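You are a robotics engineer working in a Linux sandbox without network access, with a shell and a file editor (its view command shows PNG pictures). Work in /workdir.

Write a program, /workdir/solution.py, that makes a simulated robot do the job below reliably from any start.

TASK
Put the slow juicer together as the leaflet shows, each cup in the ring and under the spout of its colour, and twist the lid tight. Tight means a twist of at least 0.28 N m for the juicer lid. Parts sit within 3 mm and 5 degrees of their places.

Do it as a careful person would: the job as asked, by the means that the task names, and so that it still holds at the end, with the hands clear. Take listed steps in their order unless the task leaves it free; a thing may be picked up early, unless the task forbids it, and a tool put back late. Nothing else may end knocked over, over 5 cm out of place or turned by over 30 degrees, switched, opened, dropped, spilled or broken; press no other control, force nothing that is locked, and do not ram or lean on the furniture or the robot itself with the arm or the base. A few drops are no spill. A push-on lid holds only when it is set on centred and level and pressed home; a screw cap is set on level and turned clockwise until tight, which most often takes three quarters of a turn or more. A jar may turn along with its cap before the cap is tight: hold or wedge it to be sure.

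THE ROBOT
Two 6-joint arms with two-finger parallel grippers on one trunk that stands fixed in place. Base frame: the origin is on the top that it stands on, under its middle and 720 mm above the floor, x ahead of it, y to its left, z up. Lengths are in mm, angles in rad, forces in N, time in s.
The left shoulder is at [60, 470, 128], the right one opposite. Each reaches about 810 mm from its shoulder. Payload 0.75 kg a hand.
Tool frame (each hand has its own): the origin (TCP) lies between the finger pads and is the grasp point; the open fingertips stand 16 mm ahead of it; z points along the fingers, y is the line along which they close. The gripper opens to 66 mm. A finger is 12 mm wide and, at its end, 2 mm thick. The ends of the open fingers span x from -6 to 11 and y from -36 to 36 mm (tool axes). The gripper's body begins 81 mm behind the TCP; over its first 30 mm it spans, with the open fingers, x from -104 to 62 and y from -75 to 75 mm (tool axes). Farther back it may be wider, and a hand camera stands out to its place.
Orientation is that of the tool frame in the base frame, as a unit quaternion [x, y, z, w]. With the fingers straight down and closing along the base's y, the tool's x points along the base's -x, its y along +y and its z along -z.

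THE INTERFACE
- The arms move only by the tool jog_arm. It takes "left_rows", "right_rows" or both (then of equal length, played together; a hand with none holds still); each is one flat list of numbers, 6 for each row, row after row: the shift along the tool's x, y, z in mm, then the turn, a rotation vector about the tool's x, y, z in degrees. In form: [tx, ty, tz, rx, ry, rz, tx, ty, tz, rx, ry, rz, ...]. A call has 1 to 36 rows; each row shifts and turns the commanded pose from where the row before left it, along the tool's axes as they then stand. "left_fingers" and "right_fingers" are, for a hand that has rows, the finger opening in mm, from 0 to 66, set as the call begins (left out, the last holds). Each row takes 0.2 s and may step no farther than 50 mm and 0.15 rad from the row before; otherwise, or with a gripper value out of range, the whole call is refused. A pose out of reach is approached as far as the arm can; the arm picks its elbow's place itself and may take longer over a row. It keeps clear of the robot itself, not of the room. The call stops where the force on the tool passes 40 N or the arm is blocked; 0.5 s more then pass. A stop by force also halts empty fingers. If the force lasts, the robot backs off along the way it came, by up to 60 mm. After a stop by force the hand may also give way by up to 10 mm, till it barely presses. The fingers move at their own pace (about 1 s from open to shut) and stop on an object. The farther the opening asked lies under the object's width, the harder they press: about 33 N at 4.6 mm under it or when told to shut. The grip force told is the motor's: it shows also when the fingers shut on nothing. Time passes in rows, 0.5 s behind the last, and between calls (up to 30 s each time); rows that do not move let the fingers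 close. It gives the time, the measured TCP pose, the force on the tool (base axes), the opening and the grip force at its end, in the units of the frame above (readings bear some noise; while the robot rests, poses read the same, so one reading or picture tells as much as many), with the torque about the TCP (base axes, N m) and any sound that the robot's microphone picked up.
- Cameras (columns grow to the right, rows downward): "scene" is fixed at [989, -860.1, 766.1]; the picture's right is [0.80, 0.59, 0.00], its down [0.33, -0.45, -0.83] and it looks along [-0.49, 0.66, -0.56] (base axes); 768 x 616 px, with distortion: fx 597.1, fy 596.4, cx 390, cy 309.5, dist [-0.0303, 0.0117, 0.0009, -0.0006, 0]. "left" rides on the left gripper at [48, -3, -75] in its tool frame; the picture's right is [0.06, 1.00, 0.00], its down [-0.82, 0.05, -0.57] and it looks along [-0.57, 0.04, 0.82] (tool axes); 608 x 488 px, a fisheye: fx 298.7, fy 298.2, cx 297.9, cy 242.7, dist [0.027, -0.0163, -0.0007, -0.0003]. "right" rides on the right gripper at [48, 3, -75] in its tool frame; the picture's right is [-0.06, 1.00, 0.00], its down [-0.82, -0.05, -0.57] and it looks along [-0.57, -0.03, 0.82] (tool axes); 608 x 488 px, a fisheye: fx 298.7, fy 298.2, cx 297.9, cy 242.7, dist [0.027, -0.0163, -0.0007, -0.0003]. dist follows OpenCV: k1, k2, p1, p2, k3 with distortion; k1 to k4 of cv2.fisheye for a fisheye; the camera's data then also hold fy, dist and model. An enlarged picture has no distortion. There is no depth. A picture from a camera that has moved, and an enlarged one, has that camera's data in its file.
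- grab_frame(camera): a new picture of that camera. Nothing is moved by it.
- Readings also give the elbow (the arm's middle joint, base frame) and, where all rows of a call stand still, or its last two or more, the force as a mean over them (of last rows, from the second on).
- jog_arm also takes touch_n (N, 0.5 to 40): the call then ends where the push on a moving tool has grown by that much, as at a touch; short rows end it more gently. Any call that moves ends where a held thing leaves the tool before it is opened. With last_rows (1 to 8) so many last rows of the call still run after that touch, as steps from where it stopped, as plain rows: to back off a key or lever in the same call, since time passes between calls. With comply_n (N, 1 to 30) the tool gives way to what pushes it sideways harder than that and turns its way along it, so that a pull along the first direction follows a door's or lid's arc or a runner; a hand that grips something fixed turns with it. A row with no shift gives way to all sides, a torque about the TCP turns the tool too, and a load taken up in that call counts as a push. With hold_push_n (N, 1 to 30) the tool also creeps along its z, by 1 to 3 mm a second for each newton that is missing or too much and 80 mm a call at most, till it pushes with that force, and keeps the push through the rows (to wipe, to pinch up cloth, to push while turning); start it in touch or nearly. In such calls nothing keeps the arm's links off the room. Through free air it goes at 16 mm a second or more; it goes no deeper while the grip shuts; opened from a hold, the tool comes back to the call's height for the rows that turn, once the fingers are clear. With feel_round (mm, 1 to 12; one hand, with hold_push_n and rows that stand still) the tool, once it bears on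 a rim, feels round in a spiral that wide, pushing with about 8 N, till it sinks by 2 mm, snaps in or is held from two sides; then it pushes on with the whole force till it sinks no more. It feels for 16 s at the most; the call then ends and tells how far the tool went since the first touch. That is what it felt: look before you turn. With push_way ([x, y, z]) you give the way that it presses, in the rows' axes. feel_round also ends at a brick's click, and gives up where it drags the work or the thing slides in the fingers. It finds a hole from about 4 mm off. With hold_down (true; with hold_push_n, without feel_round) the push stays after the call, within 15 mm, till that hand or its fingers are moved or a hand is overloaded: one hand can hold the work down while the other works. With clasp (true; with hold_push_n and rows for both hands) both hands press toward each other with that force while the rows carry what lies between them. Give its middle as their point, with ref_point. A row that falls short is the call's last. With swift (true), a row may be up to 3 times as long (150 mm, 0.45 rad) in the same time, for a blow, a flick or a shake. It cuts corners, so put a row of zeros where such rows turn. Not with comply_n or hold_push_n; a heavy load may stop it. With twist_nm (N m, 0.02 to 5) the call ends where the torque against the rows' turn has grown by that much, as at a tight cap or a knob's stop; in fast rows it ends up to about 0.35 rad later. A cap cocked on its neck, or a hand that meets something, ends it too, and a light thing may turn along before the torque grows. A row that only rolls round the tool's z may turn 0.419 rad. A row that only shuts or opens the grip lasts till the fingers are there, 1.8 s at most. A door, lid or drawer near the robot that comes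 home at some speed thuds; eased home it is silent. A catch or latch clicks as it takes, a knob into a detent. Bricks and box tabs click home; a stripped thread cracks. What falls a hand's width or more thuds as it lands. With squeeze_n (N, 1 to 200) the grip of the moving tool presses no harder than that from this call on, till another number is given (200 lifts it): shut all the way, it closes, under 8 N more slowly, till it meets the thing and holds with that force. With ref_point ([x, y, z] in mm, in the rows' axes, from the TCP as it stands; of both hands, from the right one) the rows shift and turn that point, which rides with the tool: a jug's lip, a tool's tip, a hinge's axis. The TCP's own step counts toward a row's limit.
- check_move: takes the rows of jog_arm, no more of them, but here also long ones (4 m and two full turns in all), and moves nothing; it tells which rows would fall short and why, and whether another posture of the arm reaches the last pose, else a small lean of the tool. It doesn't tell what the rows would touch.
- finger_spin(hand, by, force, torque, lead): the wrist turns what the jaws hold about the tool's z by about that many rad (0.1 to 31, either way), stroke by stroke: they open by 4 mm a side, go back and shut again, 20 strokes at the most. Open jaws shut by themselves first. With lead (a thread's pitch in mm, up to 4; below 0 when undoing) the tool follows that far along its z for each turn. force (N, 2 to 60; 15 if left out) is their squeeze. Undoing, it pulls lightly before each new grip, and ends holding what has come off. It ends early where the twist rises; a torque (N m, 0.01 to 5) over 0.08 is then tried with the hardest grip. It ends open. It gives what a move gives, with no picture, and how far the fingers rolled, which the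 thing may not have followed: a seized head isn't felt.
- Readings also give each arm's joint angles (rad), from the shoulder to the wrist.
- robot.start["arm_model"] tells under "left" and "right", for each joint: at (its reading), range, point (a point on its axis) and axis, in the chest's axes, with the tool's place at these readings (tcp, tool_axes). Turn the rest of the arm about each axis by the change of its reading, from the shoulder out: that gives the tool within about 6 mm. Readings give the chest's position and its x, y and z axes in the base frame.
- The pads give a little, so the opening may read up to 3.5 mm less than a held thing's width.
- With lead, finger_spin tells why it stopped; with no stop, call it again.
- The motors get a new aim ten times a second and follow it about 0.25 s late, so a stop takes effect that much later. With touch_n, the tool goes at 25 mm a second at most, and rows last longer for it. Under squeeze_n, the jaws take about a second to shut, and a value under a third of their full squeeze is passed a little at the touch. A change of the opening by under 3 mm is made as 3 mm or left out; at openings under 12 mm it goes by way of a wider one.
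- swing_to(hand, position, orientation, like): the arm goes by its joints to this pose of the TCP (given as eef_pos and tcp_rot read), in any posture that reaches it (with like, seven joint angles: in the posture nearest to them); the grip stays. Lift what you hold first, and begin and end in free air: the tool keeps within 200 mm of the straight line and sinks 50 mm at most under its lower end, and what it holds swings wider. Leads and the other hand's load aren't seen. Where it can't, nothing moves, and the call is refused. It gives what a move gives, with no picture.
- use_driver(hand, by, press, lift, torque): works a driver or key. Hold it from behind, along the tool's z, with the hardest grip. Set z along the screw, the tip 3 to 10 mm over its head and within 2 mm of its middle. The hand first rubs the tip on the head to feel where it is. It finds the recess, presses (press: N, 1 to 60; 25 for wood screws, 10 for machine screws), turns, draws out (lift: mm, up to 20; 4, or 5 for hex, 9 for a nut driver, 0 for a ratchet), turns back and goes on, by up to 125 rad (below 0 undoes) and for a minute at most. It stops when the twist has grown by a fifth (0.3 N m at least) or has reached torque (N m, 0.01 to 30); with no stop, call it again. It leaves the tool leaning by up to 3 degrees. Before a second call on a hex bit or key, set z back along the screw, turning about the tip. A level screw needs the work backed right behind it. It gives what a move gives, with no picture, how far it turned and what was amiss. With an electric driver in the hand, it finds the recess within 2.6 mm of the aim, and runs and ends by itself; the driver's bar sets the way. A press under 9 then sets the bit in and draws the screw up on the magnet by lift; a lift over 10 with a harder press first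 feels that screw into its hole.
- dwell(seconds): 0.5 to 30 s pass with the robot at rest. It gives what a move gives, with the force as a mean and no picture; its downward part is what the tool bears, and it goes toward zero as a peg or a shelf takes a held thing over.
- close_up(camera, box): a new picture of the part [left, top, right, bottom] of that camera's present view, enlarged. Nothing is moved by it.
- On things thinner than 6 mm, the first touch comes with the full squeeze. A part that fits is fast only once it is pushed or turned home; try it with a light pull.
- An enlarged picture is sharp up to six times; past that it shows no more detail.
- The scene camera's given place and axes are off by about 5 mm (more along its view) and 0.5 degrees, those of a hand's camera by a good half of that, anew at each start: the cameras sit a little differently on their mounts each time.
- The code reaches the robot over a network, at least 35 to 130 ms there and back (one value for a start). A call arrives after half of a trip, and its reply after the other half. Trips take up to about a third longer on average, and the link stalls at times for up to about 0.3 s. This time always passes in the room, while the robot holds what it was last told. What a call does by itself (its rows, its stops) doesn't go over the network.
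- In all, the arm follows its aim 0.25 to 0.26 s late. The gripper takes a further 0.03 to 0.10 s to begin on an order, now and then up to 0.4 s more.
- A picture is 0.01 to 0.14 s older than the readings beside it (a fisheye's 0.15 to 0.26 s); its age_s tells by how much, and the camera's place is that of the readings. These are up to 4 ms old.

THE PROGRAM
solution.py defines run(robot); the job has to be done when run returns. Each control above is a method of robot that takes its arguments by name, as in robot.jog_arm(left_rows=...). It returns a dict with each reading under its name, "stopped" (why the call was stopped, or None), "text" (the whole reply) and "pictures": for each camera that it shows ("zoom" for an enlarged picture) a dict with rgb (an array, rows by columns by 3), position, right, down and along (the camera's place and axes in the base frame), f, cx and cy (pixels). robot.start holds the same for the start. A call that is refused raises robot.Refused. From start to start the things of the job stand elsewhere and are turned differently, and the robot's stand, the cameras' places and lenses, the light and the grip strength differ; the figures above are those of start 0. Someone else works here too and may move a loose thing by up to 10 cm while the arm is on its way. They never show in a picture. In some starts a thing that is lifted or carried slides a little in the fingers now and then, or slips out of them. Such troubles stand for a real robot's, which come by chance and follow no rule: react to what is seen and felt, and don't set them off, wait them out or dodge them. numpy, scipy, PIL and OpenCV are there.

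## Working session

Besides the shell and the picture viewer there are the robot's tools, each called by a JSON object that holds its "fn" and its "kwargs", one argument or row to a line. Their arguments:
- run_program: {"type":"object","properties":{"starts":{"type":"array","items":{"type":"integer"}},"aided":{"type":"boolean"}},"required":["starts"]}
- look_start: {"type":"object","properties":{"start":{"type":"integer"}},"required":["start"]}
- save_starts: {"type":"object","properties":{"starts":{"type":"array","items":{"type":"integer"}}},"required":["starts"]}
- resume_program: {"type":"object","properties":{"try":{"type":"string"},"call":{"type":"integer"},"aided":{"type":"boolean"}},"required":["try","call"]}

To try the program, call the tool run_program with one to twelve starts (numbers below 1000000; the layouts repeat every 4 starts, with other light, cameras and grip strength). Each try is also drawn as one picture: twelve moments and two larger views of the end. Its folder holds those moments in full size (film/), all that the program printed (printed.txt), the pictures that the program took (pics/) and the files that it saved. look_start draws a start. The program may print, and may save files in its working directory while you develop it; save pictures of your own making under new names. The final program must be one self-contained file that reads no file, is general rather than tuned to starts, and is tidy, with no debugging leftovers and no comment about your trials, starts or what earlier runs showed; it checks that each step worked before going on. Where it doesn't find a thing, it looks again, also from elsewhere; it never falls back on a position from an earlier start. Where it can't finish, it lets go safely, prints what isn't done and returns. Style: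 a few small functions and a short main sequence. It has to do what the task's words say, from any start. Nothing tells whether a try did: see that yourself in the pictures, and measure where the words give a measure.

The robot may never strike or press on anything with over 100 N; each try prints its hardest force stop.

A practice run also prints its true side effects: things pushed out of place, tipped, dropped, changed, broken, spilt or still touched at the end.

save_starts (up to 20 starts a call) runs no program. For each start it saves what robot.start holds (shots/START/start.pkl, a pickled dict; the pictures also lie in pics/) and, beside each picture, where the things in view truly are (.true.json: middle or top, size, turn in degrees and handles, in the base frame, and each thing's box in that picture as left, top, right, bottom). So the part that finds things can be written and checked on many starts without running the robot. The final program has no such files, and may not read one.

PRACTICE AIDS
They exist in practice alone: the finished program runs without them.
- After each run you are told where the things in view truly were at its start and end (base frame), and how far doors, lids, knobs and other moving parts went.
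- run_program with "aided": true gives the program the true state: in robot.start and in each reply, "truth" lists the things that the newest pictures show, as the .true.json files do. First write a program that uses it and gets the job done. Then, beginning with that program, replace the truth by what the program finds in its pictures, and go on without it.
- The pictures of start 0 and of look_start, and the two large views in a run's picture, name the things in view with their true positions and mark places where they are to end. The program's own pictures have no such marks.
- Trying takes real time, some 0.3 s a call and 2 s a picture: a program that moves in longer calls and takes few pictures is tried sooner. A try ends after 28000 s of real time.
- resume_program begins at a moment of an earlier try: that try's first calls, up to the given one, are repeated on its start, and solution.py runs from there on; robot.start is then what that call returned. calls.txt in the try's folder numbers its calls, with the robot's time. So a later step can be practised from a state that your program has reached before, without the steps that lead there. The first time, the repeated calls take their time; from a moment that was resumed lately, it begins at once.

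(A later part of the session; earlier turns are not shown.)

```bash
cd /workdir; cat dev/p6_arm.py dev/p7_world.py
```

```text
# ---------------------------------------------------------------- arms

PAD = np.array([3.0, 0.0, 4.0])                                 # middle of the pads, in the tool frame
PLAY = np.array([0.004, 0.012, 0.008, 0.001, 0.001, 0.001])     # how far friction holds each joint back


class Trouble(Exception):
    """A step did not work out."""


def tool_pose(point, azimuth, tilt):
    """Pads at a point and closing level; the fingers lean from straight down towards `azimuth`."""
    return pose(point, azimuth * UP) @ pose(turn=(0, np.pi - tilt, 0)) @ pose(-PAD)


def distance(a, b):
    """How far apart two poses are; a degree counts as 5 mm."""
    return max(norm(b[:3, 3] - a[:3, 3]), norm(rotvec(inv(a) @ b)) / DEG * 5)


def eased(count):
    share = np.arange(1, count + 1) / count
    return 0.4 * share + 0.3 * (1 - np.cos(np.pi * share))


def straight(a, b, pace):
    """Poses from a to b, about `pace` mm apart."""
    turn, shift = rotvec(b @ inv(a)), b[:3, 3] - a[:3, 3]
    return [about(a[:3, 3], s * turn, s * shift) @ a for s in eased(int(distance(a, b) / pace) + 1)]


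class Arm:
    """One arm.  `aim` is the commanded pose, `read` the pose that the motors tell, and `tool` the
    true pose as far as the pictures have shown it.  `sag` is the joints' lag in free air."""

    def __init__(self, robot, side):
        self.robot, self.side = robot, side
        model = robot.start["arm_model"][side]
        shoulder, elbow, wrist = np.array(model["point"])[[1, 3, 5]]
        self.shoulder = shoulder + robot.start["chest position"]
        self.upper, self.fore = norm(elbow - shoulder), norm(wrist - elbow)
        self.hand = norm(model["tcp"] - wrist)
        ahead = (elbow - shoulder)[:2] @ unit((wrist - shoulder)[:2])
        self.crook = np.arctan2(ahead, (elbow - shoulder)[2]) - model["at"][1]
        self.limits = np.delete(model["range"], 2, axis=0)
        self.grasp, self.held, self.in_hand = None, None, None
        self.slack, self.sag = np.zeros(6), np.zeros(6)
        self.matrix, self.pull, self.rest = np.eye(18), np.zeros(18), np.eye(4)
        self.take(robot.start)
        self.aim, self.seen = self.read.copy(), np.eye(4)
        self.mount = self.camera = inv(self.read) @ View(robot.start["pictures"][side]).T

    def take(self, reply):
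        self.width, self.angles = reply[self.side + "_width"], list(reply[self.side + "_joint angles"])
        self.force = np.array(reply[self.side + "_contact_force"])  #DBG
        self.torque = np.array(reply[self.side + "_ft_torque"])
        turn = Rotation.from_quat(reply[self.side + "_tcp_rot"]).as_rotvec()
        self.stand_at(pose(reply[self.side + "_eef_pos"], turn))

    def stand_at(self, read):
        self.read, self.tool = read, read @ self.error(read)
        if self.held:
            self.held.T = self.tool @ self.in_hand

    def flaws(self, T):
        """How the tool would be off at T by a usual error of each joint, its base and its mount."""
        q = self.joints(T)
        moved = [self.forward(q + turn) for turn in np.diag([0.02, 0.02, 0.02, 0.03, 0.03, 0.05])]
        moved += [motion(numbers) @ T for numbers in np.diag([6, 6, 3, 0.3, 0.3, 0.3])]
        moved += [T @ motion(numbers) for numbers in np.diag([2, 2, 2, 1, 1, 1])]
        return np.column_stack([twist(inv(self.forward(q)) @ other) for other in moved])

    def error(self, T):
        """Where the tool is expected to be, seen from the pose T that the motors tell."""
        return motion(self.flaws(T) @ np.linalg.solve(self.matrix, self.pull)) @ self.rest

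    def learn(self, tool):
        """Take in the true pose of the tool, as pictures have shown it."""
        weight = min(distance(self.seen, self.read) / 150, 1) / np.array([2, 2, 2, 0.5, 0.5, 0.5]) ** 2
        flaws, error = self.flaws(self.read), inv(self.read) @ tool
        self.matrix = self.matrix + flaws.T * weight @ flaws
        self.pull = self.pull + flaws.T * weight @ twist(error)
        self.rest = self.rest @ inv(self.error(self.read)) @ error
        self.tool, self.seen = tool, self.read

    @property
    def doubt(self):
        """By how many mm `tool` may be off: it grows with the way gone since the last look."""
        return min(0.5 + 0.025 * distance(self.seen, self.read), 6)

    def forward(self, q):
        waist = Rotation.from_rotvec(q[0] * UP)
        fore = waist * Rotation.from_rotvec((0, q[1] + q[2], 0))
        hand = fore * Rotation.from_euler("ZYZ", q[3:])
        upper = waist * Rotation.from_rotvec((0, q[1] + self.crook, 0))
        reach = upper.apply(self.upper * UP) + fore.apply(self.fore * UP) + hand.apply(self.hand * UP)
        return pose(self.shoulder + reach, hand.as_rotvec())

    def wrist(self, T):
        return T[:3, 3] - self.hand * T[:3, 2] - self.shoulder

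    def joints(self, T):
        """Joint angles for a tool pose; the wrist always bends the same way, so it never flips."""
        wrist = self.wrist(T)
        span = min(norm(wrist), self.upper + self.fore - 0.01)
        rise, bend = (np.arccos(np.clip((a * a + span * span - b * b) / (2 * a * span), -1, 1))
                      for a, b in ((self.upper, self.fore), (self.fore, self.upper)))
        line = np.arctan2(norm(wrist[:2]), wrist[2])
        R = Rotation.from_euler("ZY", (heading(wrist), line + bend)).as_matrix().T @ T[:3, :3]
        return np.array([heading(wrist), line - rise - self.crook, rise + bend + self.crook,
                         heading(R[:, 2]), lean(R), np.arctan2(R[2, 1], -R[2, 0])])

    def strain(self, T):
        """How awkward a tool pose is: 0 if easy, 1 or more at the edge of the reach."""
        q = self.joints(T)
        stretch = (norm(self.wrist(T)) - self.upper - self.fore + 70) / 45
        margin = np.minimum(q - self.limits[:, 0], self.limits[:, 1] - q).min()
        return max(0, stretch) ** 2 + max(0, 1.6 - margin / 0.3) ** 2 + max(0, 2 - q[4] / 0.25) ** 2

    def reaches(self, T):
        q = self.joints(T)
        return (norm(self.wrist(T)) < self.upper + self.fore - 2
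                and (q > self.limits[:, 0]).all() and (q < self.limits[:, 1]).all())

    def drawn_in(self, T):
        """A tool pose, shifted towards the shoulder if the arm would have to stretch right out."""
        return pose(unit(self.wrist(T)) * min(0, self.upper + self.fore - 8 - norm(self.wrist(T)))) @ T

    def slack_after(self, aims):
        """On which side of its play (-1 to 1) each joint is driven after these commanded poses."""
        slack = self.slack
        for turn in np.diff([self.joints(T) for T in [self.aim, *aims]], axis=0):
            slack = np.clip(slack + turn / PLAY, -1, 1)
        return slack

    def lag(self):
        """How far the joints trail their command, apart from their play."""
        return self.joints(self.aim) - self.joints(self.read) - self.slack * PLAY

    def eased_aim(self, push):
        """The commanded joints, taken back till they lie no more than `push` mm beyond an obstacle."""
        load = self.lag() - self.sag
        beyond = distance(self.read, self.forward(self.joints(self.read) + load))
        return self.joints(self.aim) - load * (1 - push / max(beyond, push))

    def play(self, aims, fingers=None, may_stop=False, **options):
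        """Run through commanded poses; returns why the arm stopped early, if it may."""
        if not all(map(self.reaches, aims)):
            raise Trouble(f"a place is out of the {self.side} arm's reach")
        if fingers is not None:
            options[self.side + "_fingers"] = float(fingers)
        aims = [T for a, b in zip([self.aim, *aims], aims)
                for T in (straight(a, b, 28) if distance(a, b) > 40 else [b])]
        for first in range(0, len(aims), 36):
            poses = [self.aim, *aims[first:first + 36]]
            rows = np.ravel([twist(inv(a) @ b) for a, b in zip(poses, poses[1:])])
            reply = self.robot.jog_arm(**{self.side + "_rows": rows.round(4).tolist()}, **options)
            self.take(reply)
            self.slack = self.slack_after(poses) * (not reply["stopped"])
            self.aim = self.read.copy() if reply["stopped"] else poses[-1]
            if reply["stopped"] and not may_stop:
                raise Trouble(reply["stopped"])
            if reply["stopped"]:
                return reply["stopped"]
        return None

    def reset_aim(self):
        """In free air: command a pose outright, since stops and contacts shift the commanded one."""
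        self.aim = raised(self.read, 8)
        self.take(self.robot.swing_to(
            hand=self.side, position=self.aim[:3, 3].tolist(), like=self.angles,
            orientation=Rotation.from_matrix(self.aim[:3, :3]).as_quat().tolist()))
        self.sag = self.lag()

    def relax(self):
        """Take all push off what the hand bears on."""
        self.play(straight(self.aim, self.forward(self.joints(self.read) + self.sag), 4))
        self.slack = np.zeros(6)

    def shut(self):
        self.play([self.aim] * 2, 0)

    def open(self, width):
        self.held = None
        self.play([self.aim] * 2, width)
        self.sag = self.lag()

    def sweep(self, a, b, pace):
        """Poses from a to b with all joints turning evenly."""
        first = self.joints(a)
        turn = self.joints(b) - first
        coarse = [self.forward(first + s * turn) for s in np.linspace(0, 1, 9)]
        count = 8 * max(distance(p, q) for p, q in zip(coarse, coarse[1:])) / pace
        return [self.forward(first + s * turn) for s in eased(int(count) + 1)]

    def follow(self, path, press=0, **options):
        """Run through true poses of the tool, aiming off for the known errors, sag and friction,
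        and `press` mm lower."""
        q, path = self.joints(self.read), [raised(T, -press) for T in path]
        lag, slack, aims = self.eased_aim(4) - q - self.slack * PLAY, self.slack, []
        errors = [self.error(self.read), self.error(path[-1])]
        for share, T in zip(np.arange(1, len(path) + 1) / len(path), path):
            before = q
            q = self.joints(T @ inv(errors[0] @ motion(share * twist(inv(errors[0]) @ errors[1]))))
            slack = np.clip(slack + (q - before) / 0.002, -1, 1)
            aims.append(self.forward(q + lag + slack * PLAY))
        if not all(map(self.reaches, path)):
            raise Trouble(f"a place is out of the {self.side} arm's reach")
        stopped = self.play(aims, **options)
        self.sag = self.sag if press else self.lag()
        return stopped

    def miss(self, T, goal, leeway):
        """By how many leeways a tool pose is off, where it matters: at the held part or the pads."""
        point = apply(self.in_hand, self.held.shape.fit_height * UP) if self.held else PAD
        return np.r_[apply(T, point) - apply(goal, point), rotvec(T @ inv(goal)) / DEG] / leeway

    def steer(self, goal, leeway, pace=4):
        """One short move towards a true pose.  The big joints jerk, above all when they turn back,
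        so each is left alone if the others can do the job within the leeway."""
        q, error = self.joints(self.read), self.error(goal)

        def miss(turn):
            return self.miss(self.forward(q + turn) @ error, goal, leeway)

        slopes = np.column_stack([miss(turn) - miss(0) for turn in np.eye(6) * 1e-4]) / 1e-4
        options = []
        for big in product((0, 1), repeat=3):
            used, turn = np.r_[big, 1, 1, 1], np.zeros(6)
            for _ in range(2):
                turn -= np.linalg.solve((slopes * used).T @ (slopes * used) + 400 * np.eye(6),
                                        (slopes * used).T @ miss(turn))
            cross = used * (np.sign(turn) - self.slack) * PLAY
            jerk = norm(slopes.T) * (0.0015 * used + 0.2 * abs(cross))
            options.append((norm(miss(turn)) ** 2 + norm(jerk) ** 2, turn, cross))
        _, turn, cross = min(options, key=itemgetter(0))
        start, count = self.eased_aim(14), int(distance(self.tool, goal) / pace) + 1
        self.play([self.forward(start + cross + share * turn) for share in np.arange(1, count + 1) / count])
        note("      steer", turn * 1e3, cross[:3] * 1e3, self.miss(self.tool, goal, 1), self.force)  #DBG

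    def is_at(self, goal, leeway):
        miss = self.miss(self.tool, goal, leeway)
        return max(norm(miss[:2]), abs(miss[2]), norm(miss[3:]) / 2) < 1

    def go(self, goal, leeway, pace=6):
        """Go straight to a true pose and steer till the tool is there, within the leeway."""
        if distance(self.tool, goal) > 20:
            self.follow(straight(self.tool, goal, pace))
        for _ in range(5):
            if not self.is_at(goal, leeway):
                self.steer(goal, leeway)


# ---------------------------------------------------------------- keeping track of the room

SLIDE = 8                                                       # how far a part usually slides in the fingers
POOR, FAIR, GOOD, CLEAR = 0.33, 0.5, 0.6, 0.7                   # how well a model's edges match a picture


def outline(body):
    """Points that enclose a part."""
    rings = [ring(r, z) for r, top in body.shape.bulk for z in (0, top)]
    return apply(body.T, np.concatenate([*rings, body.shape.points[::6]]))


def hand_points(width):
    """Points all over a gripper (tool frame)."""
    return np.concatenate([((block[:, None] + block) / 2)[np.triu_indices(len(block))][::3]
                           for block in gripper_blocks(width)] + gripper_blocks(width))


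def leaflet_gap(points):
    """How far the points are from the leaflet and its stand, which lean in front of the trunk."""
    x, y, z = np.transpose(points)
    return np.maximum(abs(y) - 240, np.maximum(z - 270, (x + 0.7 * z - 300) / 1.2))


def best(matches, axis=None):
    """The best of the matches, leaving out what was not in sight."""
    return np.fmax.reduce(matches, axis=axis)


def set_poses(poses):
    for thing, T in poses.items():
        thing.T = T


class World:
    """The arms, the parts and the scene camera, in one frame that the pictures keep true.

    Where a camera is to be named, an arm stands for its hand's camera and None for the scene's."""

    def __init__(self, robot):
        self.robot, self.parts, self.stack, self.surveyed = robot, {}, [], None
        self.arms = [Arm(robot, side) for side in ("left", "right")]
        self.lenses = {arm: View(robot.start["pictures"][arm.side]) for arm in self.arms}
        self.scene = self.lenses[None] = View(robot.start["pictures"]["scene"])

    def other(self, arm):
        return self.arms[arm is self.arms[0]]

    def view(self, arm, points=None):
        """A new picture: all that a camera sees, or the points enlarged."""
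        name, lens = arm.side if arm else "scene", self.lenses[arm]
        if points is None:
            view = View(self.robot.grab_frame(camera=name)["pictures"][name])
        else:
            lens.T = arm.tool @ arm.camera if arm else lens.T
            pixels = lens.project(points)
            low, high = pixels.min(0), pixels.max(0)
            spare = 15 * lens.focal[0] / norm(points.mean(0) - lens.T[:3, 3])
            half = lens.size * np.clip((((high - low) / 2 + spare) / lens.size).max(), 1 / 12, 0.499)
            middle = np.clip((low + high) / 2, half, lens.size - half)
            corners = [int(value) for value in (*(middle - half), *(middle + half))]
            view = View(self.robot.close_up(camera=name, box=corners)["pictures"]["zoom"])
        if arm:
            arm.stand_at(view.T @ inv(arm.mount))
        view.T = arm.tool @ arm.camera if arm else lens.T
        return view

    def gripper(self, arm):
        shape = Shape()
        for corners in gripper_blocks(arm.width):
            shape.block(corners)
        return Body(shape, arm.tool)

    def besides(self, *bodies):
        return [part for part in self.parts.values() if part not in bodies]

    def hiding(self, *bodies):
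        """Everything that may hide the bodies."""
        return self.besides(*bodies) + [self.gripper(arm) for arm in self.arms]

    def calibrate(self, arm):
        """Learn where the hand's camera sits, from the open fingers in its picture."""
        view = self.view(arm)
        fingers = Body(finger_edges(arm.width), arm.tool)
        free = Freedom([view], view.T[:3, 3], 3.5, 0.2)
        match = fit([view], [fingers], [], [free], 14, 2)[0].item()
        note("mount", arm.side, match, free.moved * free.spread)  #DBG
        if match > GOOD:
            arm.camera = inv(fingers.T) @ view.T

    def look(self, views, bodies, loose=(), enough=lambda seen: seen[0]):
        """Fit the hands' poses to the views (a dict by camera), and with them those of the `loose`
        groups: (members, pivot, mm, degrees).  Where the first body does not fit clearly, it may
        have been moved or have slid in the fingers, and is sought from farther off.
        Tells whether `enough` of the bodies were seen; if not, nothing is changed."""
        hands = {arm: self.gripper(arm) for arm in self.arms}
        others, pictures = self.besides(*bodies) + list(hands.values()), list(views.values())
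        arms, before = list(filter(None, views)), {thing: thing.T for thing in [*pictures, *bodies, *others]}
        holders, results = [arm for arm in arms if arm.held], []

        def ride(arm, doubt, load):
            members = [views[arm], hands[arm], *filter(None, [load])]
            return Freedom(members, apply(arm.tool, -40 * UP), doubt, doubt / 3)

        def fits_clearly(rides):
            freedoms = [Freedom(*group) for group in loose]
            match, score = fit(pictures, bodies, others, rides + freedoms, 7)
            lost = [m < FAIR for m, arm in zip(best(match, 1), views) if arm and not arm.held]
            missed = (match[[arm not in holders for arm in views]] < POOR).any(0)
            good = enough(((match > GOOD).any(0) | ((match > FAIR).sum(0) > 1)) & ~missed) and not any(lost)
            show(self, views, bodies, others, match, rides, freedoms, good, score)  #DBG
            results.append((good, score + (not results), {thing: thing.T for thing in before}))
            return good and not (match[:, 0] < CLEAR).any()

        for wide in (1, 2):
            rides = [ride(arm, wide * arm.doubt, arm.held) for arm in arms]
            for free in filter(lambda free: free.spread[0] > 1.2, rides):
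                fit(pictures, bodies, others, [free], min(7 * free.spread[0], 60), 2 * wide - 1)
            if not fits_clearly(rides) and loose:
                members, pivot, shift, turn = loose[0]
                set_poses({arm.held: raised(arm.held.T, -SLIDE) for arm in holders})
                fit(pictures, bodies, others, [Freedom(members, pivot, 4 * shift, 4 * turn)], 35, 2)
                for arm in holders:
                    fit([views[arm]], bodies, others, [ride(arm, 2 * arm.doubt, None)], 20)
                fits_clearly(rides)
            good, _, poses = max(results, key=itemgetter(0, 1))
            if good and (poses is results[0][2] or not holders):
                break
            grips = {arm.held: arm.tool @ inv(hands[arm].T) @ arm.held.T for arm in holders}
            set_poses(before | grips)
        set_poses(poses if good else before)
        for arm in arms * bool(good):
            arm.learn(hands[arm].T)
            arm.in_hand = inv(arm.tool) @ arm.held.T if arm.held else None
        return good

    def take_bearings(self, arm):
        """Learn where a hand is from all the parts that its camera sees."""
        view, parts = self.view(arm), self.besides(self.other(arm).held)
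        parts.sort(key=lambda part: -len(visible_edges(view, part, self.hiding())[0]))
        return self.look({arm: view}, parts, enough=lambda seen: seen[0] or seen.sum() > 1)

    def confirm(self, name, T, arm=None):
        """Fit a part near a pose in an enlarged picture; returns match, body and view."""
        body = Body(SHAPES[name], T, name)
        view, others = self.view(arm, outline(body)), self.hiding(self.parts.get(name))
        turn = (3, 3, 3) if name in self.parts else (0, 0, 3 * body.shape.handed)
        free = Freedom([body], apply(T, body.shape.height / 2 * UP), (5, 5, 6), turn)
        match = np.nan_to_num(fit([view], [body], others, [free], 12)[0].item())
        match *= min(3 * len(visible_edges(view, body, [body, *others])[0]) / len(body.shape.points), 1)
        former = self.parts.get(name, body).T
        body.T = max(both_ways(body.T), key=lambda T: colour_score(view, Body(body.shape, T), others)
                     + 0.2 * T[:3, 0] @ former[:3, 0])
        wrong_colour = colour_score(view, body, others) < -0.1 and not body.shape.handed
        show(self, {arm: view}, [body], others, np.array([[match]]), [], [], not wrong_colour, 0)  #DBG
        return 0 if wrong_colour else match, body, view

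    def unexplained(self, view, name, arm):
        """The pixels where a lost part may show: beside the other parts and, for the scene camera,
        where something has changed since the survey."""
        mask = np.ones(view.rgb.shape[:2], np.uint8)
        if not arm:
            change = cv2.blur(view.tone - self.surveyed.tone, (3, 3))
            mask = cv2.dilate(mask * (norm(change - np.median(change)) > 0.2), np.ones((9, 9)))
        for other in self.besides(self.parts[name]):
            for r, top in other.shape.bulk:
                pixels = view.project(apply(other.T, np.r_[ring(r, 0), ring(r, top)]))
                cv2.fillConvexPoly(mask, cv2.convexHull(pixels.astype(np.int32)), 0)
        return mask

    def search_for(self, name, view, arm=None):
        """Match, body and enlarged picture of the best place for a part in a view.
        A part that is sought anew may have fallen over."""
        shape, lost, found = SHAPES[name], name in self.parts, [(GOOD - 0.05, None, None)]
        mask = self.unexplained(view, name, arm) if lost else 1

        def is_free(places):
            gaps = [norm(places[:, :2] - other.T[:2, 3]) - other.shape.radius - shape.radius
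                    for other in self.besides(self.parts.get(name))]
            return np.min([leaflet_gap(places * [1, 1, 0]), *gaps], 0) > -25

        for tilt in (0, shape.lies * DEG) if shape.lies and lost else (0,):
            for T in candidates(view, mask, shape, floor(name), tilt, is_free):
                match, body, closer = self.confirm(name, T, arm)
                found.append((match + 0.1 * (lost and not arm), body, closer))
                if found[-1][0] > CLEAR:
                    return found[-1]
        return max(found, key=itemgetter(0))

    def survey(self):
        """Find the parts; their known sizes and heights then set the scene camera right."""
        self.surveyed, views = self.view(None), []
        for name in SHAPES:
            _, part, view = self.search_for(name, self.surveyed)
            if part:
                self.parts[name] = part
                views.append(view)
        parts = list(self.parts.values())
        if len(parts) < 3:
            raise Trouble("the parts were not found")
        rise = np.median([floor(part.name) - part.T[2, 3] for part in parts])
        for thing in [self.scene, *views, *parts]:
            thing.T = raised(thing.T, rise)
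        for part in parts:
            part.T = grounded(part, self.scene)
        freedoms = [Freedom([part], part.T[:3, 3], (3, 3, 0), (0, 0, part.shape.handed)) for part in parts]
        freedoms.append(Freedom([self.scene, *views], self.scene.T[:3, 3], 5, 0.5))
        fit(views, parts, self.hiding(*parts), freedoms, 2)

    def find(self, name, *found):
        """Look for a part all over the table: from the scene camera, then from each hand."""
        found = [*found, self.search_for(name, self.view(None))]
        for offset, arm in product(((0, 0, 0), (60, 0, 90), (-20, -150, 60)), self.arms):
            if found[-1][0] < CLEAR:
                self.park(arm, offset)
                self.take_bearings(arm)
                found.append(self.search_for(name, self.view(arm), arm))
        _, part, view = max(found, key=itemgetter(0))
        if not part:
            raise Trouble(f"the {name} was not found")
        self.parts.setdefault(name, part).T = grounded(part, view)

    def review(self, name):
        """See that a part is still where it was on the table; if not, find it again."""
        part = self.parts[name]
        expected = part.T if is_on_table(part) else part.home
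        match, body, view = self.confirm(name, expected)
        if match < GOOD:
            for arm in self.arms:
                self.park(arm)
            match, body, view = self.confirm(name, expected)
        if match < GOOD:
            self.find(name, (match, body, view))
        else:
            part.T = grounded(body, view)

    def clearance(self, points, ignore=()):
        """The least gap between the points and the table, the parts and the leaflet's stand."""
        gaps = [points[:, 2] - BOARD_Z, leaflet_gap(points)]
        for part in self.besides(*ignore):
            p = apply(inv(part.T), points)
            gaps += [np.maximum(norm(p[:, :2]) - r, p[:, 2] - top) for r, top in part.shape.bulk]
        return np.min(gaps)

    def travel(self, arm, goal):
        """Take a hand to a pose, rising first as far as it has to to pass over everything."""
        goal, points, routes = arm.drawn_in(goal), hand_points(arm.width), []
        if arm.held:
            points = np.r_[points, apply(inv(arm.tool), outline(arm.held))]
        if norm(rotvec(inv(arm.aim) @ arm.read)) > 3 * DEG:
            arm.reset_aim()
        if distance(arm.tool, goal) < 25:
            return
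        low, high = sorted([arm.tool[2, 3], goal[2, 3]])
        for level in np.arange(low, high + 200, 20):
            a, b = (raised(T, max(0, level - T[2, 3])) for T in (arm.tool, goal))
            a = arm.drawn_in(a)
            if arm.reaches(a) and arm.reaches(b) and arm.strain(b) < 2.5 or not routes:
                gap = min(self.clearance(apply(T, points), [arm.held]) for T in [a, *arm.sweep(a, b, 30)])
                routes.append((min(gap, 28), -level, a, b))
                if gap >= 28:
                    break
        gap, _, a, b = max(routes, key=itemgetter(0, 1))
        note("travel", arm.side, "gap", gap, "up", a[2, 3] - arm.tool[2, 3], b[2, 3] - goal[2, 3], "q", arm.joints(goal), arm.strain(goal))  #DBG
        if gap < 0:
            raise Trouble(f"the {arm.side} hand has no clear way")
        pace, near = 18 if arm.held else 28, arm.forward(0.25 * arm.joints(a) + 0.75 * arm.joints(b))
        arm.follow(straight(arm.tool, a, pace) + arm.sweep(a, near, pace))
        arm.follow(arm.sweep(arm.tool, b, pace) + straight(b, goal, pace))
        note("  arrived", arm.miss(arm.tool, goal, 1))  #DBG

    def park(self, arm, offset=(0, 0, 0)):
        """Put a hand out of the way, looking at the table; the offset's y counts outwards."""
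        shift = np.array([250, 0, 200]) + np.multiply(offset, [1, np.sign(arm.shoulder[1]), 1])
        self.travel(arm, tool_pose(arm.shoulder + shift, heading(shift), 10 * DEG))


def is_on_table(part):
    return part.foot() < 3 * BOARD_Z


def floor(name):
    return 0 if name == "motor" else BOARD_Z


def grounded(part, view):
    """The part's pose, moved along the view's ray till it rests on its floor."""
    if lean(part.T) < 3 * DEG:
        part = Body(part.shape, upright(part.T), part.name)
    ray = part.T[:3, 3] - view.T[:3, 3]
    return pose(ray * (floor(part.name) - part.foot()) / ray[2]) @ part.T
```

```bash
cd /workdir; cat dev/p1_geo.py dev/p2_shape.py dev/p3_parts.py
```

```text
"""Assemble the slow juicer: cups, drum, strainer, auger, lid (twisted tight), pusher.

Lengths are in mm.  A pose is a 4 x 4 matrix; a part's origin is the middle of its foot, z up.
The arms' readings are too rough for the fits, so every grasp and placement is steered by
fitting edge models of the parts to enlarged pictures of the scene camera and the hand cameras.
"""
from dataclasses import dataclass, replace
from itertools import product
from operator import itemgetter

import cv2
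import numpy as np
from scipy.spatial import ConvexHull
from scipy.spatial.transform import Rotation

UP = np.array([0.0, 0.0, 1.0])
DEG = np.pi / 180


# ---------------------------------------------------------------- poses

def pose(p=(0, 0, 0), turn=(0, 0, 0)):
    T = np.eye(4)
    T[:3, :3] = Rotation.from_rotvec(turn).as_matrix()
    T[:3, 3] = p
    return T


def about(point, turn, shift=(0, 0, 0)):
    """The motion that turns about a point and then shifts."""
    return pose(np.add(point, shift), turn) @ pose(-np.asarray(point, float))


def apply(T, points):
    return np.asarray(points, float) @ T[:3, :3].T + T[:3, 3]


def inv(T):
    return np.linalg.inv(T)


def norm(v):
    return np.linalg.norm(v, axis=-1)


def unit(v):
    return v / np.maximum(norm(v)[..., None], 1e-9)


def rotvec(T):
    return Rotation.from_matrix(T[:3, :3]).as_rotvec()


def twist(T):
    """A small motion as six numbers: mm and degrees."""
    return np.r_[T[:3, 3], rotvec(T) / DEG]


def motion(numbers):
    return pose(numbers[:3], numbers[3:] * DEG)


def heading(v):
    return np.arctan2(v[1], v[0])


def wrap(angle):
    return (angle + np.pi) % (2 * np.pi) - np.pi


def lean(T):
    return np.arccos(np.clip(T[2, 2], -1, 1))


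def raised(T, height):
    return pose(height * UP) @ T


def upright(T):
    return pose(T[:3, 3], heading(T[:, 0]) * UP)


# ---------------------------------------------------------------- shapes

class Shape:
    """Edges to look for (points, tangents, cone sides) and the solids that hide edges.

    `bulk` lists the (radius, height) of cylinders that enclose it, the widest first.  A shape is
    `handed` if its turn about z matters; `orange` and `grey` are spots of those colours, and `veil`
    is what hides or pales colours.  The edge that has to fit into the part below lies at `fit_height`.
    A shape that can fall over then leans by `lies` degrees.  The points of the shape `smooth` lie on
    a plain face."""

    def __init__(self, *bulk, handed=False, fit_height=0, lies=None, smooth=None):
        self.bulk, self.handed, self.fit_height = bulk, handed, fit_height
        self.lies, self.smooth = lies, smooth
        self.radius, self.height = (bulk[0][0], bulk[-1][1]) if bulk else (0, 0)
        self.points, self.tangents = np.zeros((0, 3)), np.zeros((0, 3))
        self.sides, self.cones, self.hulls = [], [], []
        self.orange, self.grey, self.veil = np.zeros((0, 3)), np.zeros((0, 3)), self

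    def path(self, corners, spacing=3.0):
        corners = np.asarray(corners, float)
        run = np.r_[0, np.cumsum(norm(np.diff(corners, axis=0)))]
        count = max(int(run[-1] / spacing), 1)
        at = (np.arange(count) + 0.5) * run[-1] / count
        leg = np.searchsorted(run, at) - 1
        along = unit(corners[leg + 1] - corners[leg])
        self.points = np.r_[self.points, corners[leg] + along * (at - run[leg])[:, None]]
        self.tangents = np.r_[self.tangents, along]
        return self

    def circles(self, *circles, x=0.0, span=(0, 360)):
        for r, z in circles:
            self.path(ring(r, z, x, 200, span), np.clip(r / 8, 1.5, 4))
        return self

    def walls(self, *profile):
        """Turned surfaces whose outline is an edge."""
        self.sides += [(*a, *b) for a, b in zip(profile, profile[1:])]
        return self

    def solid(self, *profile):
        """Turned surfaces that can't be seen through."""
        self.cones += [(*a, *b) for a, b in zip(profile, profile[1:])]
        return self

    def block(self, corners):
        self.hulls.append(ConvexHull(corners).equations)
        return self

    def edges(self, eye):
        """Edge points and their tangents, as seen from a point in the shape's frame."""
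        points, tangents = [self.points], [self.tangents]
        for r0, z0, r1, z1 in self.sides:
            cos = (r0 + (r1 - r0) / (z1 - z0) * (eye[2] - z0)) / max(norm(eye[:2]), 1e-6)
            if abs(cos) >= 1:
                continue
            count = max(int(abs(z1 - z0) / 2.5), 1)
            share = (np.arange(count)[:, None] + 0.5) / count
            for a in heading(eye) + np.array([1, -1]) * np.arccos(cos):
                low = np.array([r0 * np.cos(a), r0 * np.sin(a), z0])
                high = np.array([r1 * np.cos(a), r1 * np.sin(a), z1])
                points.append(low + share * (high - low))
                tangents.append(np.tile(unit(high - low), (count, 1)))
        return np.concatenate(points), np.concatenate(tangents)

    def hides(self, points, eye):
        """Which of the points lie behind the shape's solids (all in the shape's frame)."""
        far = norm(eye - points)
        ray = unit(eye - points)
        hidden = np.zeros(len(points), bool)
        with np.errstate(divide="ignore", invalid="ignore"):
            for r0, z0, r1, z1 in self.cones:
                if z0 == z1:
                    t = (z0 - points[:, 2]) / ray[:, 2]
                    r = norm(points[:, :2] + t[:, None] * ray[:, :2])
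                    hidden |= (t > 1) & (t < far) & ((r - r0) * (r - r1) < 0)
                    continue
                slope = (r1 - r0) / (z1 - z0)
                r, grow = r0 + slope * (points[:, 2] - z0), slope * ray[:, 2]
                a = (ray[:, :2] ** 2).sum(1) - grow ** 2
                b = (ray[:, :2] * points[:, :2]).sum(1) - r * grow
                root = np.sqrt(b * b - a * ((points[:, :2] ** 2).sum(1) - r * r))
                for t in ((-b - root) / a, (-b + root) / a):
                    z = points[:, 2] + t * ray[:, 2]
                    hidden |= (t > 1) & (t < far) & ((z - z0) * (z - z1) < 0)
            for faces in self.hulls:
                rate = ray @ faces[:, :3].T + 1e-12
                t = -(points @ faces[:, :3].T + faces[:, 3]) / rate
                enter = np.where(rate < 0, t, 1).max(1)
                leave = np.where(rate > 0, t, np.inf).min(1)
                hidden |= np.maximum(enter, 1) < np.minimum(leave, far)
        return hidden


class Body:
    """A shape at the pose T; `home` is where it last stood on the table."""

    def __init__(self, shape, T=None, name=""):
        self.shape, self.T, self.home, self.name = shape, T, T, name

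    def foot(self):
        """The height of what it rests on."""
        return apply(self.T, self.shape.points)[:, 2].min() - self.shape.points[:, 2].min()


def box(x, y, z):
    return np.array([(a, b, c) for a in x for b in y for c in z], float)


def ring(r, z, x=0.0, count=24, span=(0, 360)):
    a = np.linspace(*span, count) * DEG
    return np.c_[x + r * np.cos(a), r * np.sin(a), z + 0 * a]


RING_X = 108.0          # the orange ring and spout lie along -x, the grey ones along +x
BOARD_Z = 8.0


def cup_shape(colour):
    shape = (Shape((29, 95), lies=88).circles((24.6, 0), (29, 95), (26.9, 95)).walls((25.6, 1), (29, 95))
             .solid((0, 0), (24.6, 0), (25.5, 1), (28.9, 95)))
    setattr(shape, colour, np.r_[ring(26.5, 25), ring(27.5, 50), ring(28.5, 75), ring(26, 85)])
    return shape


def drum_shape():
    shape = (Shape((62, 85), handed=True)
             .circles((60.5, 0), (61.9, 85), (58.9, 85), (14.8, 14), (10.4, 14), (16.2, 4.4))
             .walls((61.9, 3), (61.9, 85)).solid((16, 4), (16, 11), (14.6, 14), (10.4, 14)))
    for way in (1, -1):
        shape.block(box((62 * way, 103 * way), (-9.6, 9.6), (4, 18)))
        shape.path(box([103 * way], (-7.4, 7.4), (6.2, 15.8))[[0, 1, 3, 2, 0]], 2)
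        for _, y, z in box([0], (-9.8, 9.8), (4, 18)):
            shape.path(box((62 * way, 103 * way), [y], [z]), 2)
    shape.grey = box(range(68, 100, 5), (-4, 4), [19])
    shape.orange, shape.veil = shape.grey * [-1, 1, 1], Shape().solid((62, 0), (62, 85))
    return shape


def strainer_shape():
    return (Shape((58, 75), fit_height=66, lies=65)
            .circles((58, 75), (51, 75), (58, 66), (51, 66), (29.6, 0), (30, 8)).walls((30.5, 9), (52.3, 66))
            .solid((17, 0), (29.6, 0), (30, 8), (52.2, 66), (58, 66), (58, 75), (51, 75), (51, 66)))


def auger_shape():
    return (Shape((41, 63), (9, 85), lies=70, smooth=Shape().circles((16, 62.2), (22, 61.5), (28, 60.8)))
            .circles((8.8, 84.3), (9, 63), (36.3, 59.9), (21, 0))
            .walls((9, 63), (9, 84)).walls((21, 0), (36.3, 59.9))
            .solid((0, 0), (21, 0), (36.3, 59.9), (9, 63), (9, 84.5), (0, 84.5)))


def lid_shape():
    return (Shape((66.5, 31), (25, 85))
            .circles((66.4, 0.2), (66.4, 12.2), (24.5, 84.9), (20.6, 84.9), (24.5, 30.2))
            .walls((24.5, 31), (24.5, 84)).walls((66.4, 0.5), (66.4, 12))
            .solid((66.3, 0.2), (66.3, 12.2)))


def pusher_shape():
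    return (Shape((27, 58), (16, 84), lies=82)
            .circles((19.4, 0.7), (27, 53.6), (26.8, 57.6), (15.5, 83.3), (15.9, 73.1))
            .walls((19.6, 2), (19.6, 53)).walls((11, 60), (11, 72)).walls((16, 74), (16, 82))
            .solid((0, 0), (19.4, 0.7), (19.5, 53.6), (27, 53.6), (26.8, 57.6), (11, 58), (11, 73.1),
                   (15.9, 73.1), (15.5, 83.3), (0, 83.3)))


def motor_shape():
    shape = (Shape((69, 134), (8, 173), handed=True).circles((66.1, 11.2), (68.5, 111.8), (67.8, 124.1))
             .walls((66.2, 12), (68.4, 111)).walls((6.8, 126), (6.8, 168))
             .solid((66, 11.2), (68.3, 111.8), (67.7, 124), (0, 124)))
    for span in ((11.5, 168.5), (191.5, 348.5)):
        shape.circles((63.35, 133.7), (67.75, 133.7), span=span)
    for x in (-RING_X, RING_X):
        shape.circles((31.1, 17.1), (27.5, 17.1), x=x)
    corner = ring(50, 11.3, 92, 7, (0, 90)) + [0, 19, 0]
    half = np.r_[corner, corner[::-1] * [-1, 1, 1]]
    shape.path(np.r_[half, half * [-1, -1, 1], half[:1]], 5)
    shape.orange, shape.grey = ring(29.3, 17, -RING_X), ring(29.3, 17, RING_X)
    return shape


def finger_edges(width):
    """The fingers' outline as their own camera sees it (tool frame)."""
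    shape, y = Shape(), width / 2
    for side in ([1, 1, 1], [1, -1, 1]):
        shape.path(np.array([(9.1, y - 0.25, 16), (-0.5, y - 0.25, 16), (-19.4, y + 4.8, -40)]) * side, 1.2)
        shape.path(np.array([(9.1, y + 1.4, 16), (17.2, y + 16.7, -22)]) * side, 1.2)
    return shape


def gripper_blocks(width):
    """Corners of convex blocks that make up a gripper (tool frame); the fingers come first."""
    y = width / 2
    finger = np.r_[box((-2, 10), (y, y + 2), [16]), box((-15, 18), (y + 2, y + 18), [-22]),
                   box((-26, 24), (y + 4, y + 38), [-48]), box((-30, 28), (y + 4, y + 42), [-81])]
    return [finger, finger * [1, -1, 1], box((-30, 35), (-75, 75), (-111, -81)),
            box((-104, -30), (-25, 25), (-125, -81)), box((35, 62), (-20, 20), (-111, -90)),
            box((-35, 35), (-40, 40), (-230, -111))]


SHAPES = {"motor": motor_shape(), "strainer": strainer_shape(), "lid": lid_shape(),
          "drum": drum_shape(), "juice cup": cup_shape("orange"), "pulp cup": cup_shape("grey"),
          "pusher": pusher_shape(), "auger": auger_shape()}
```

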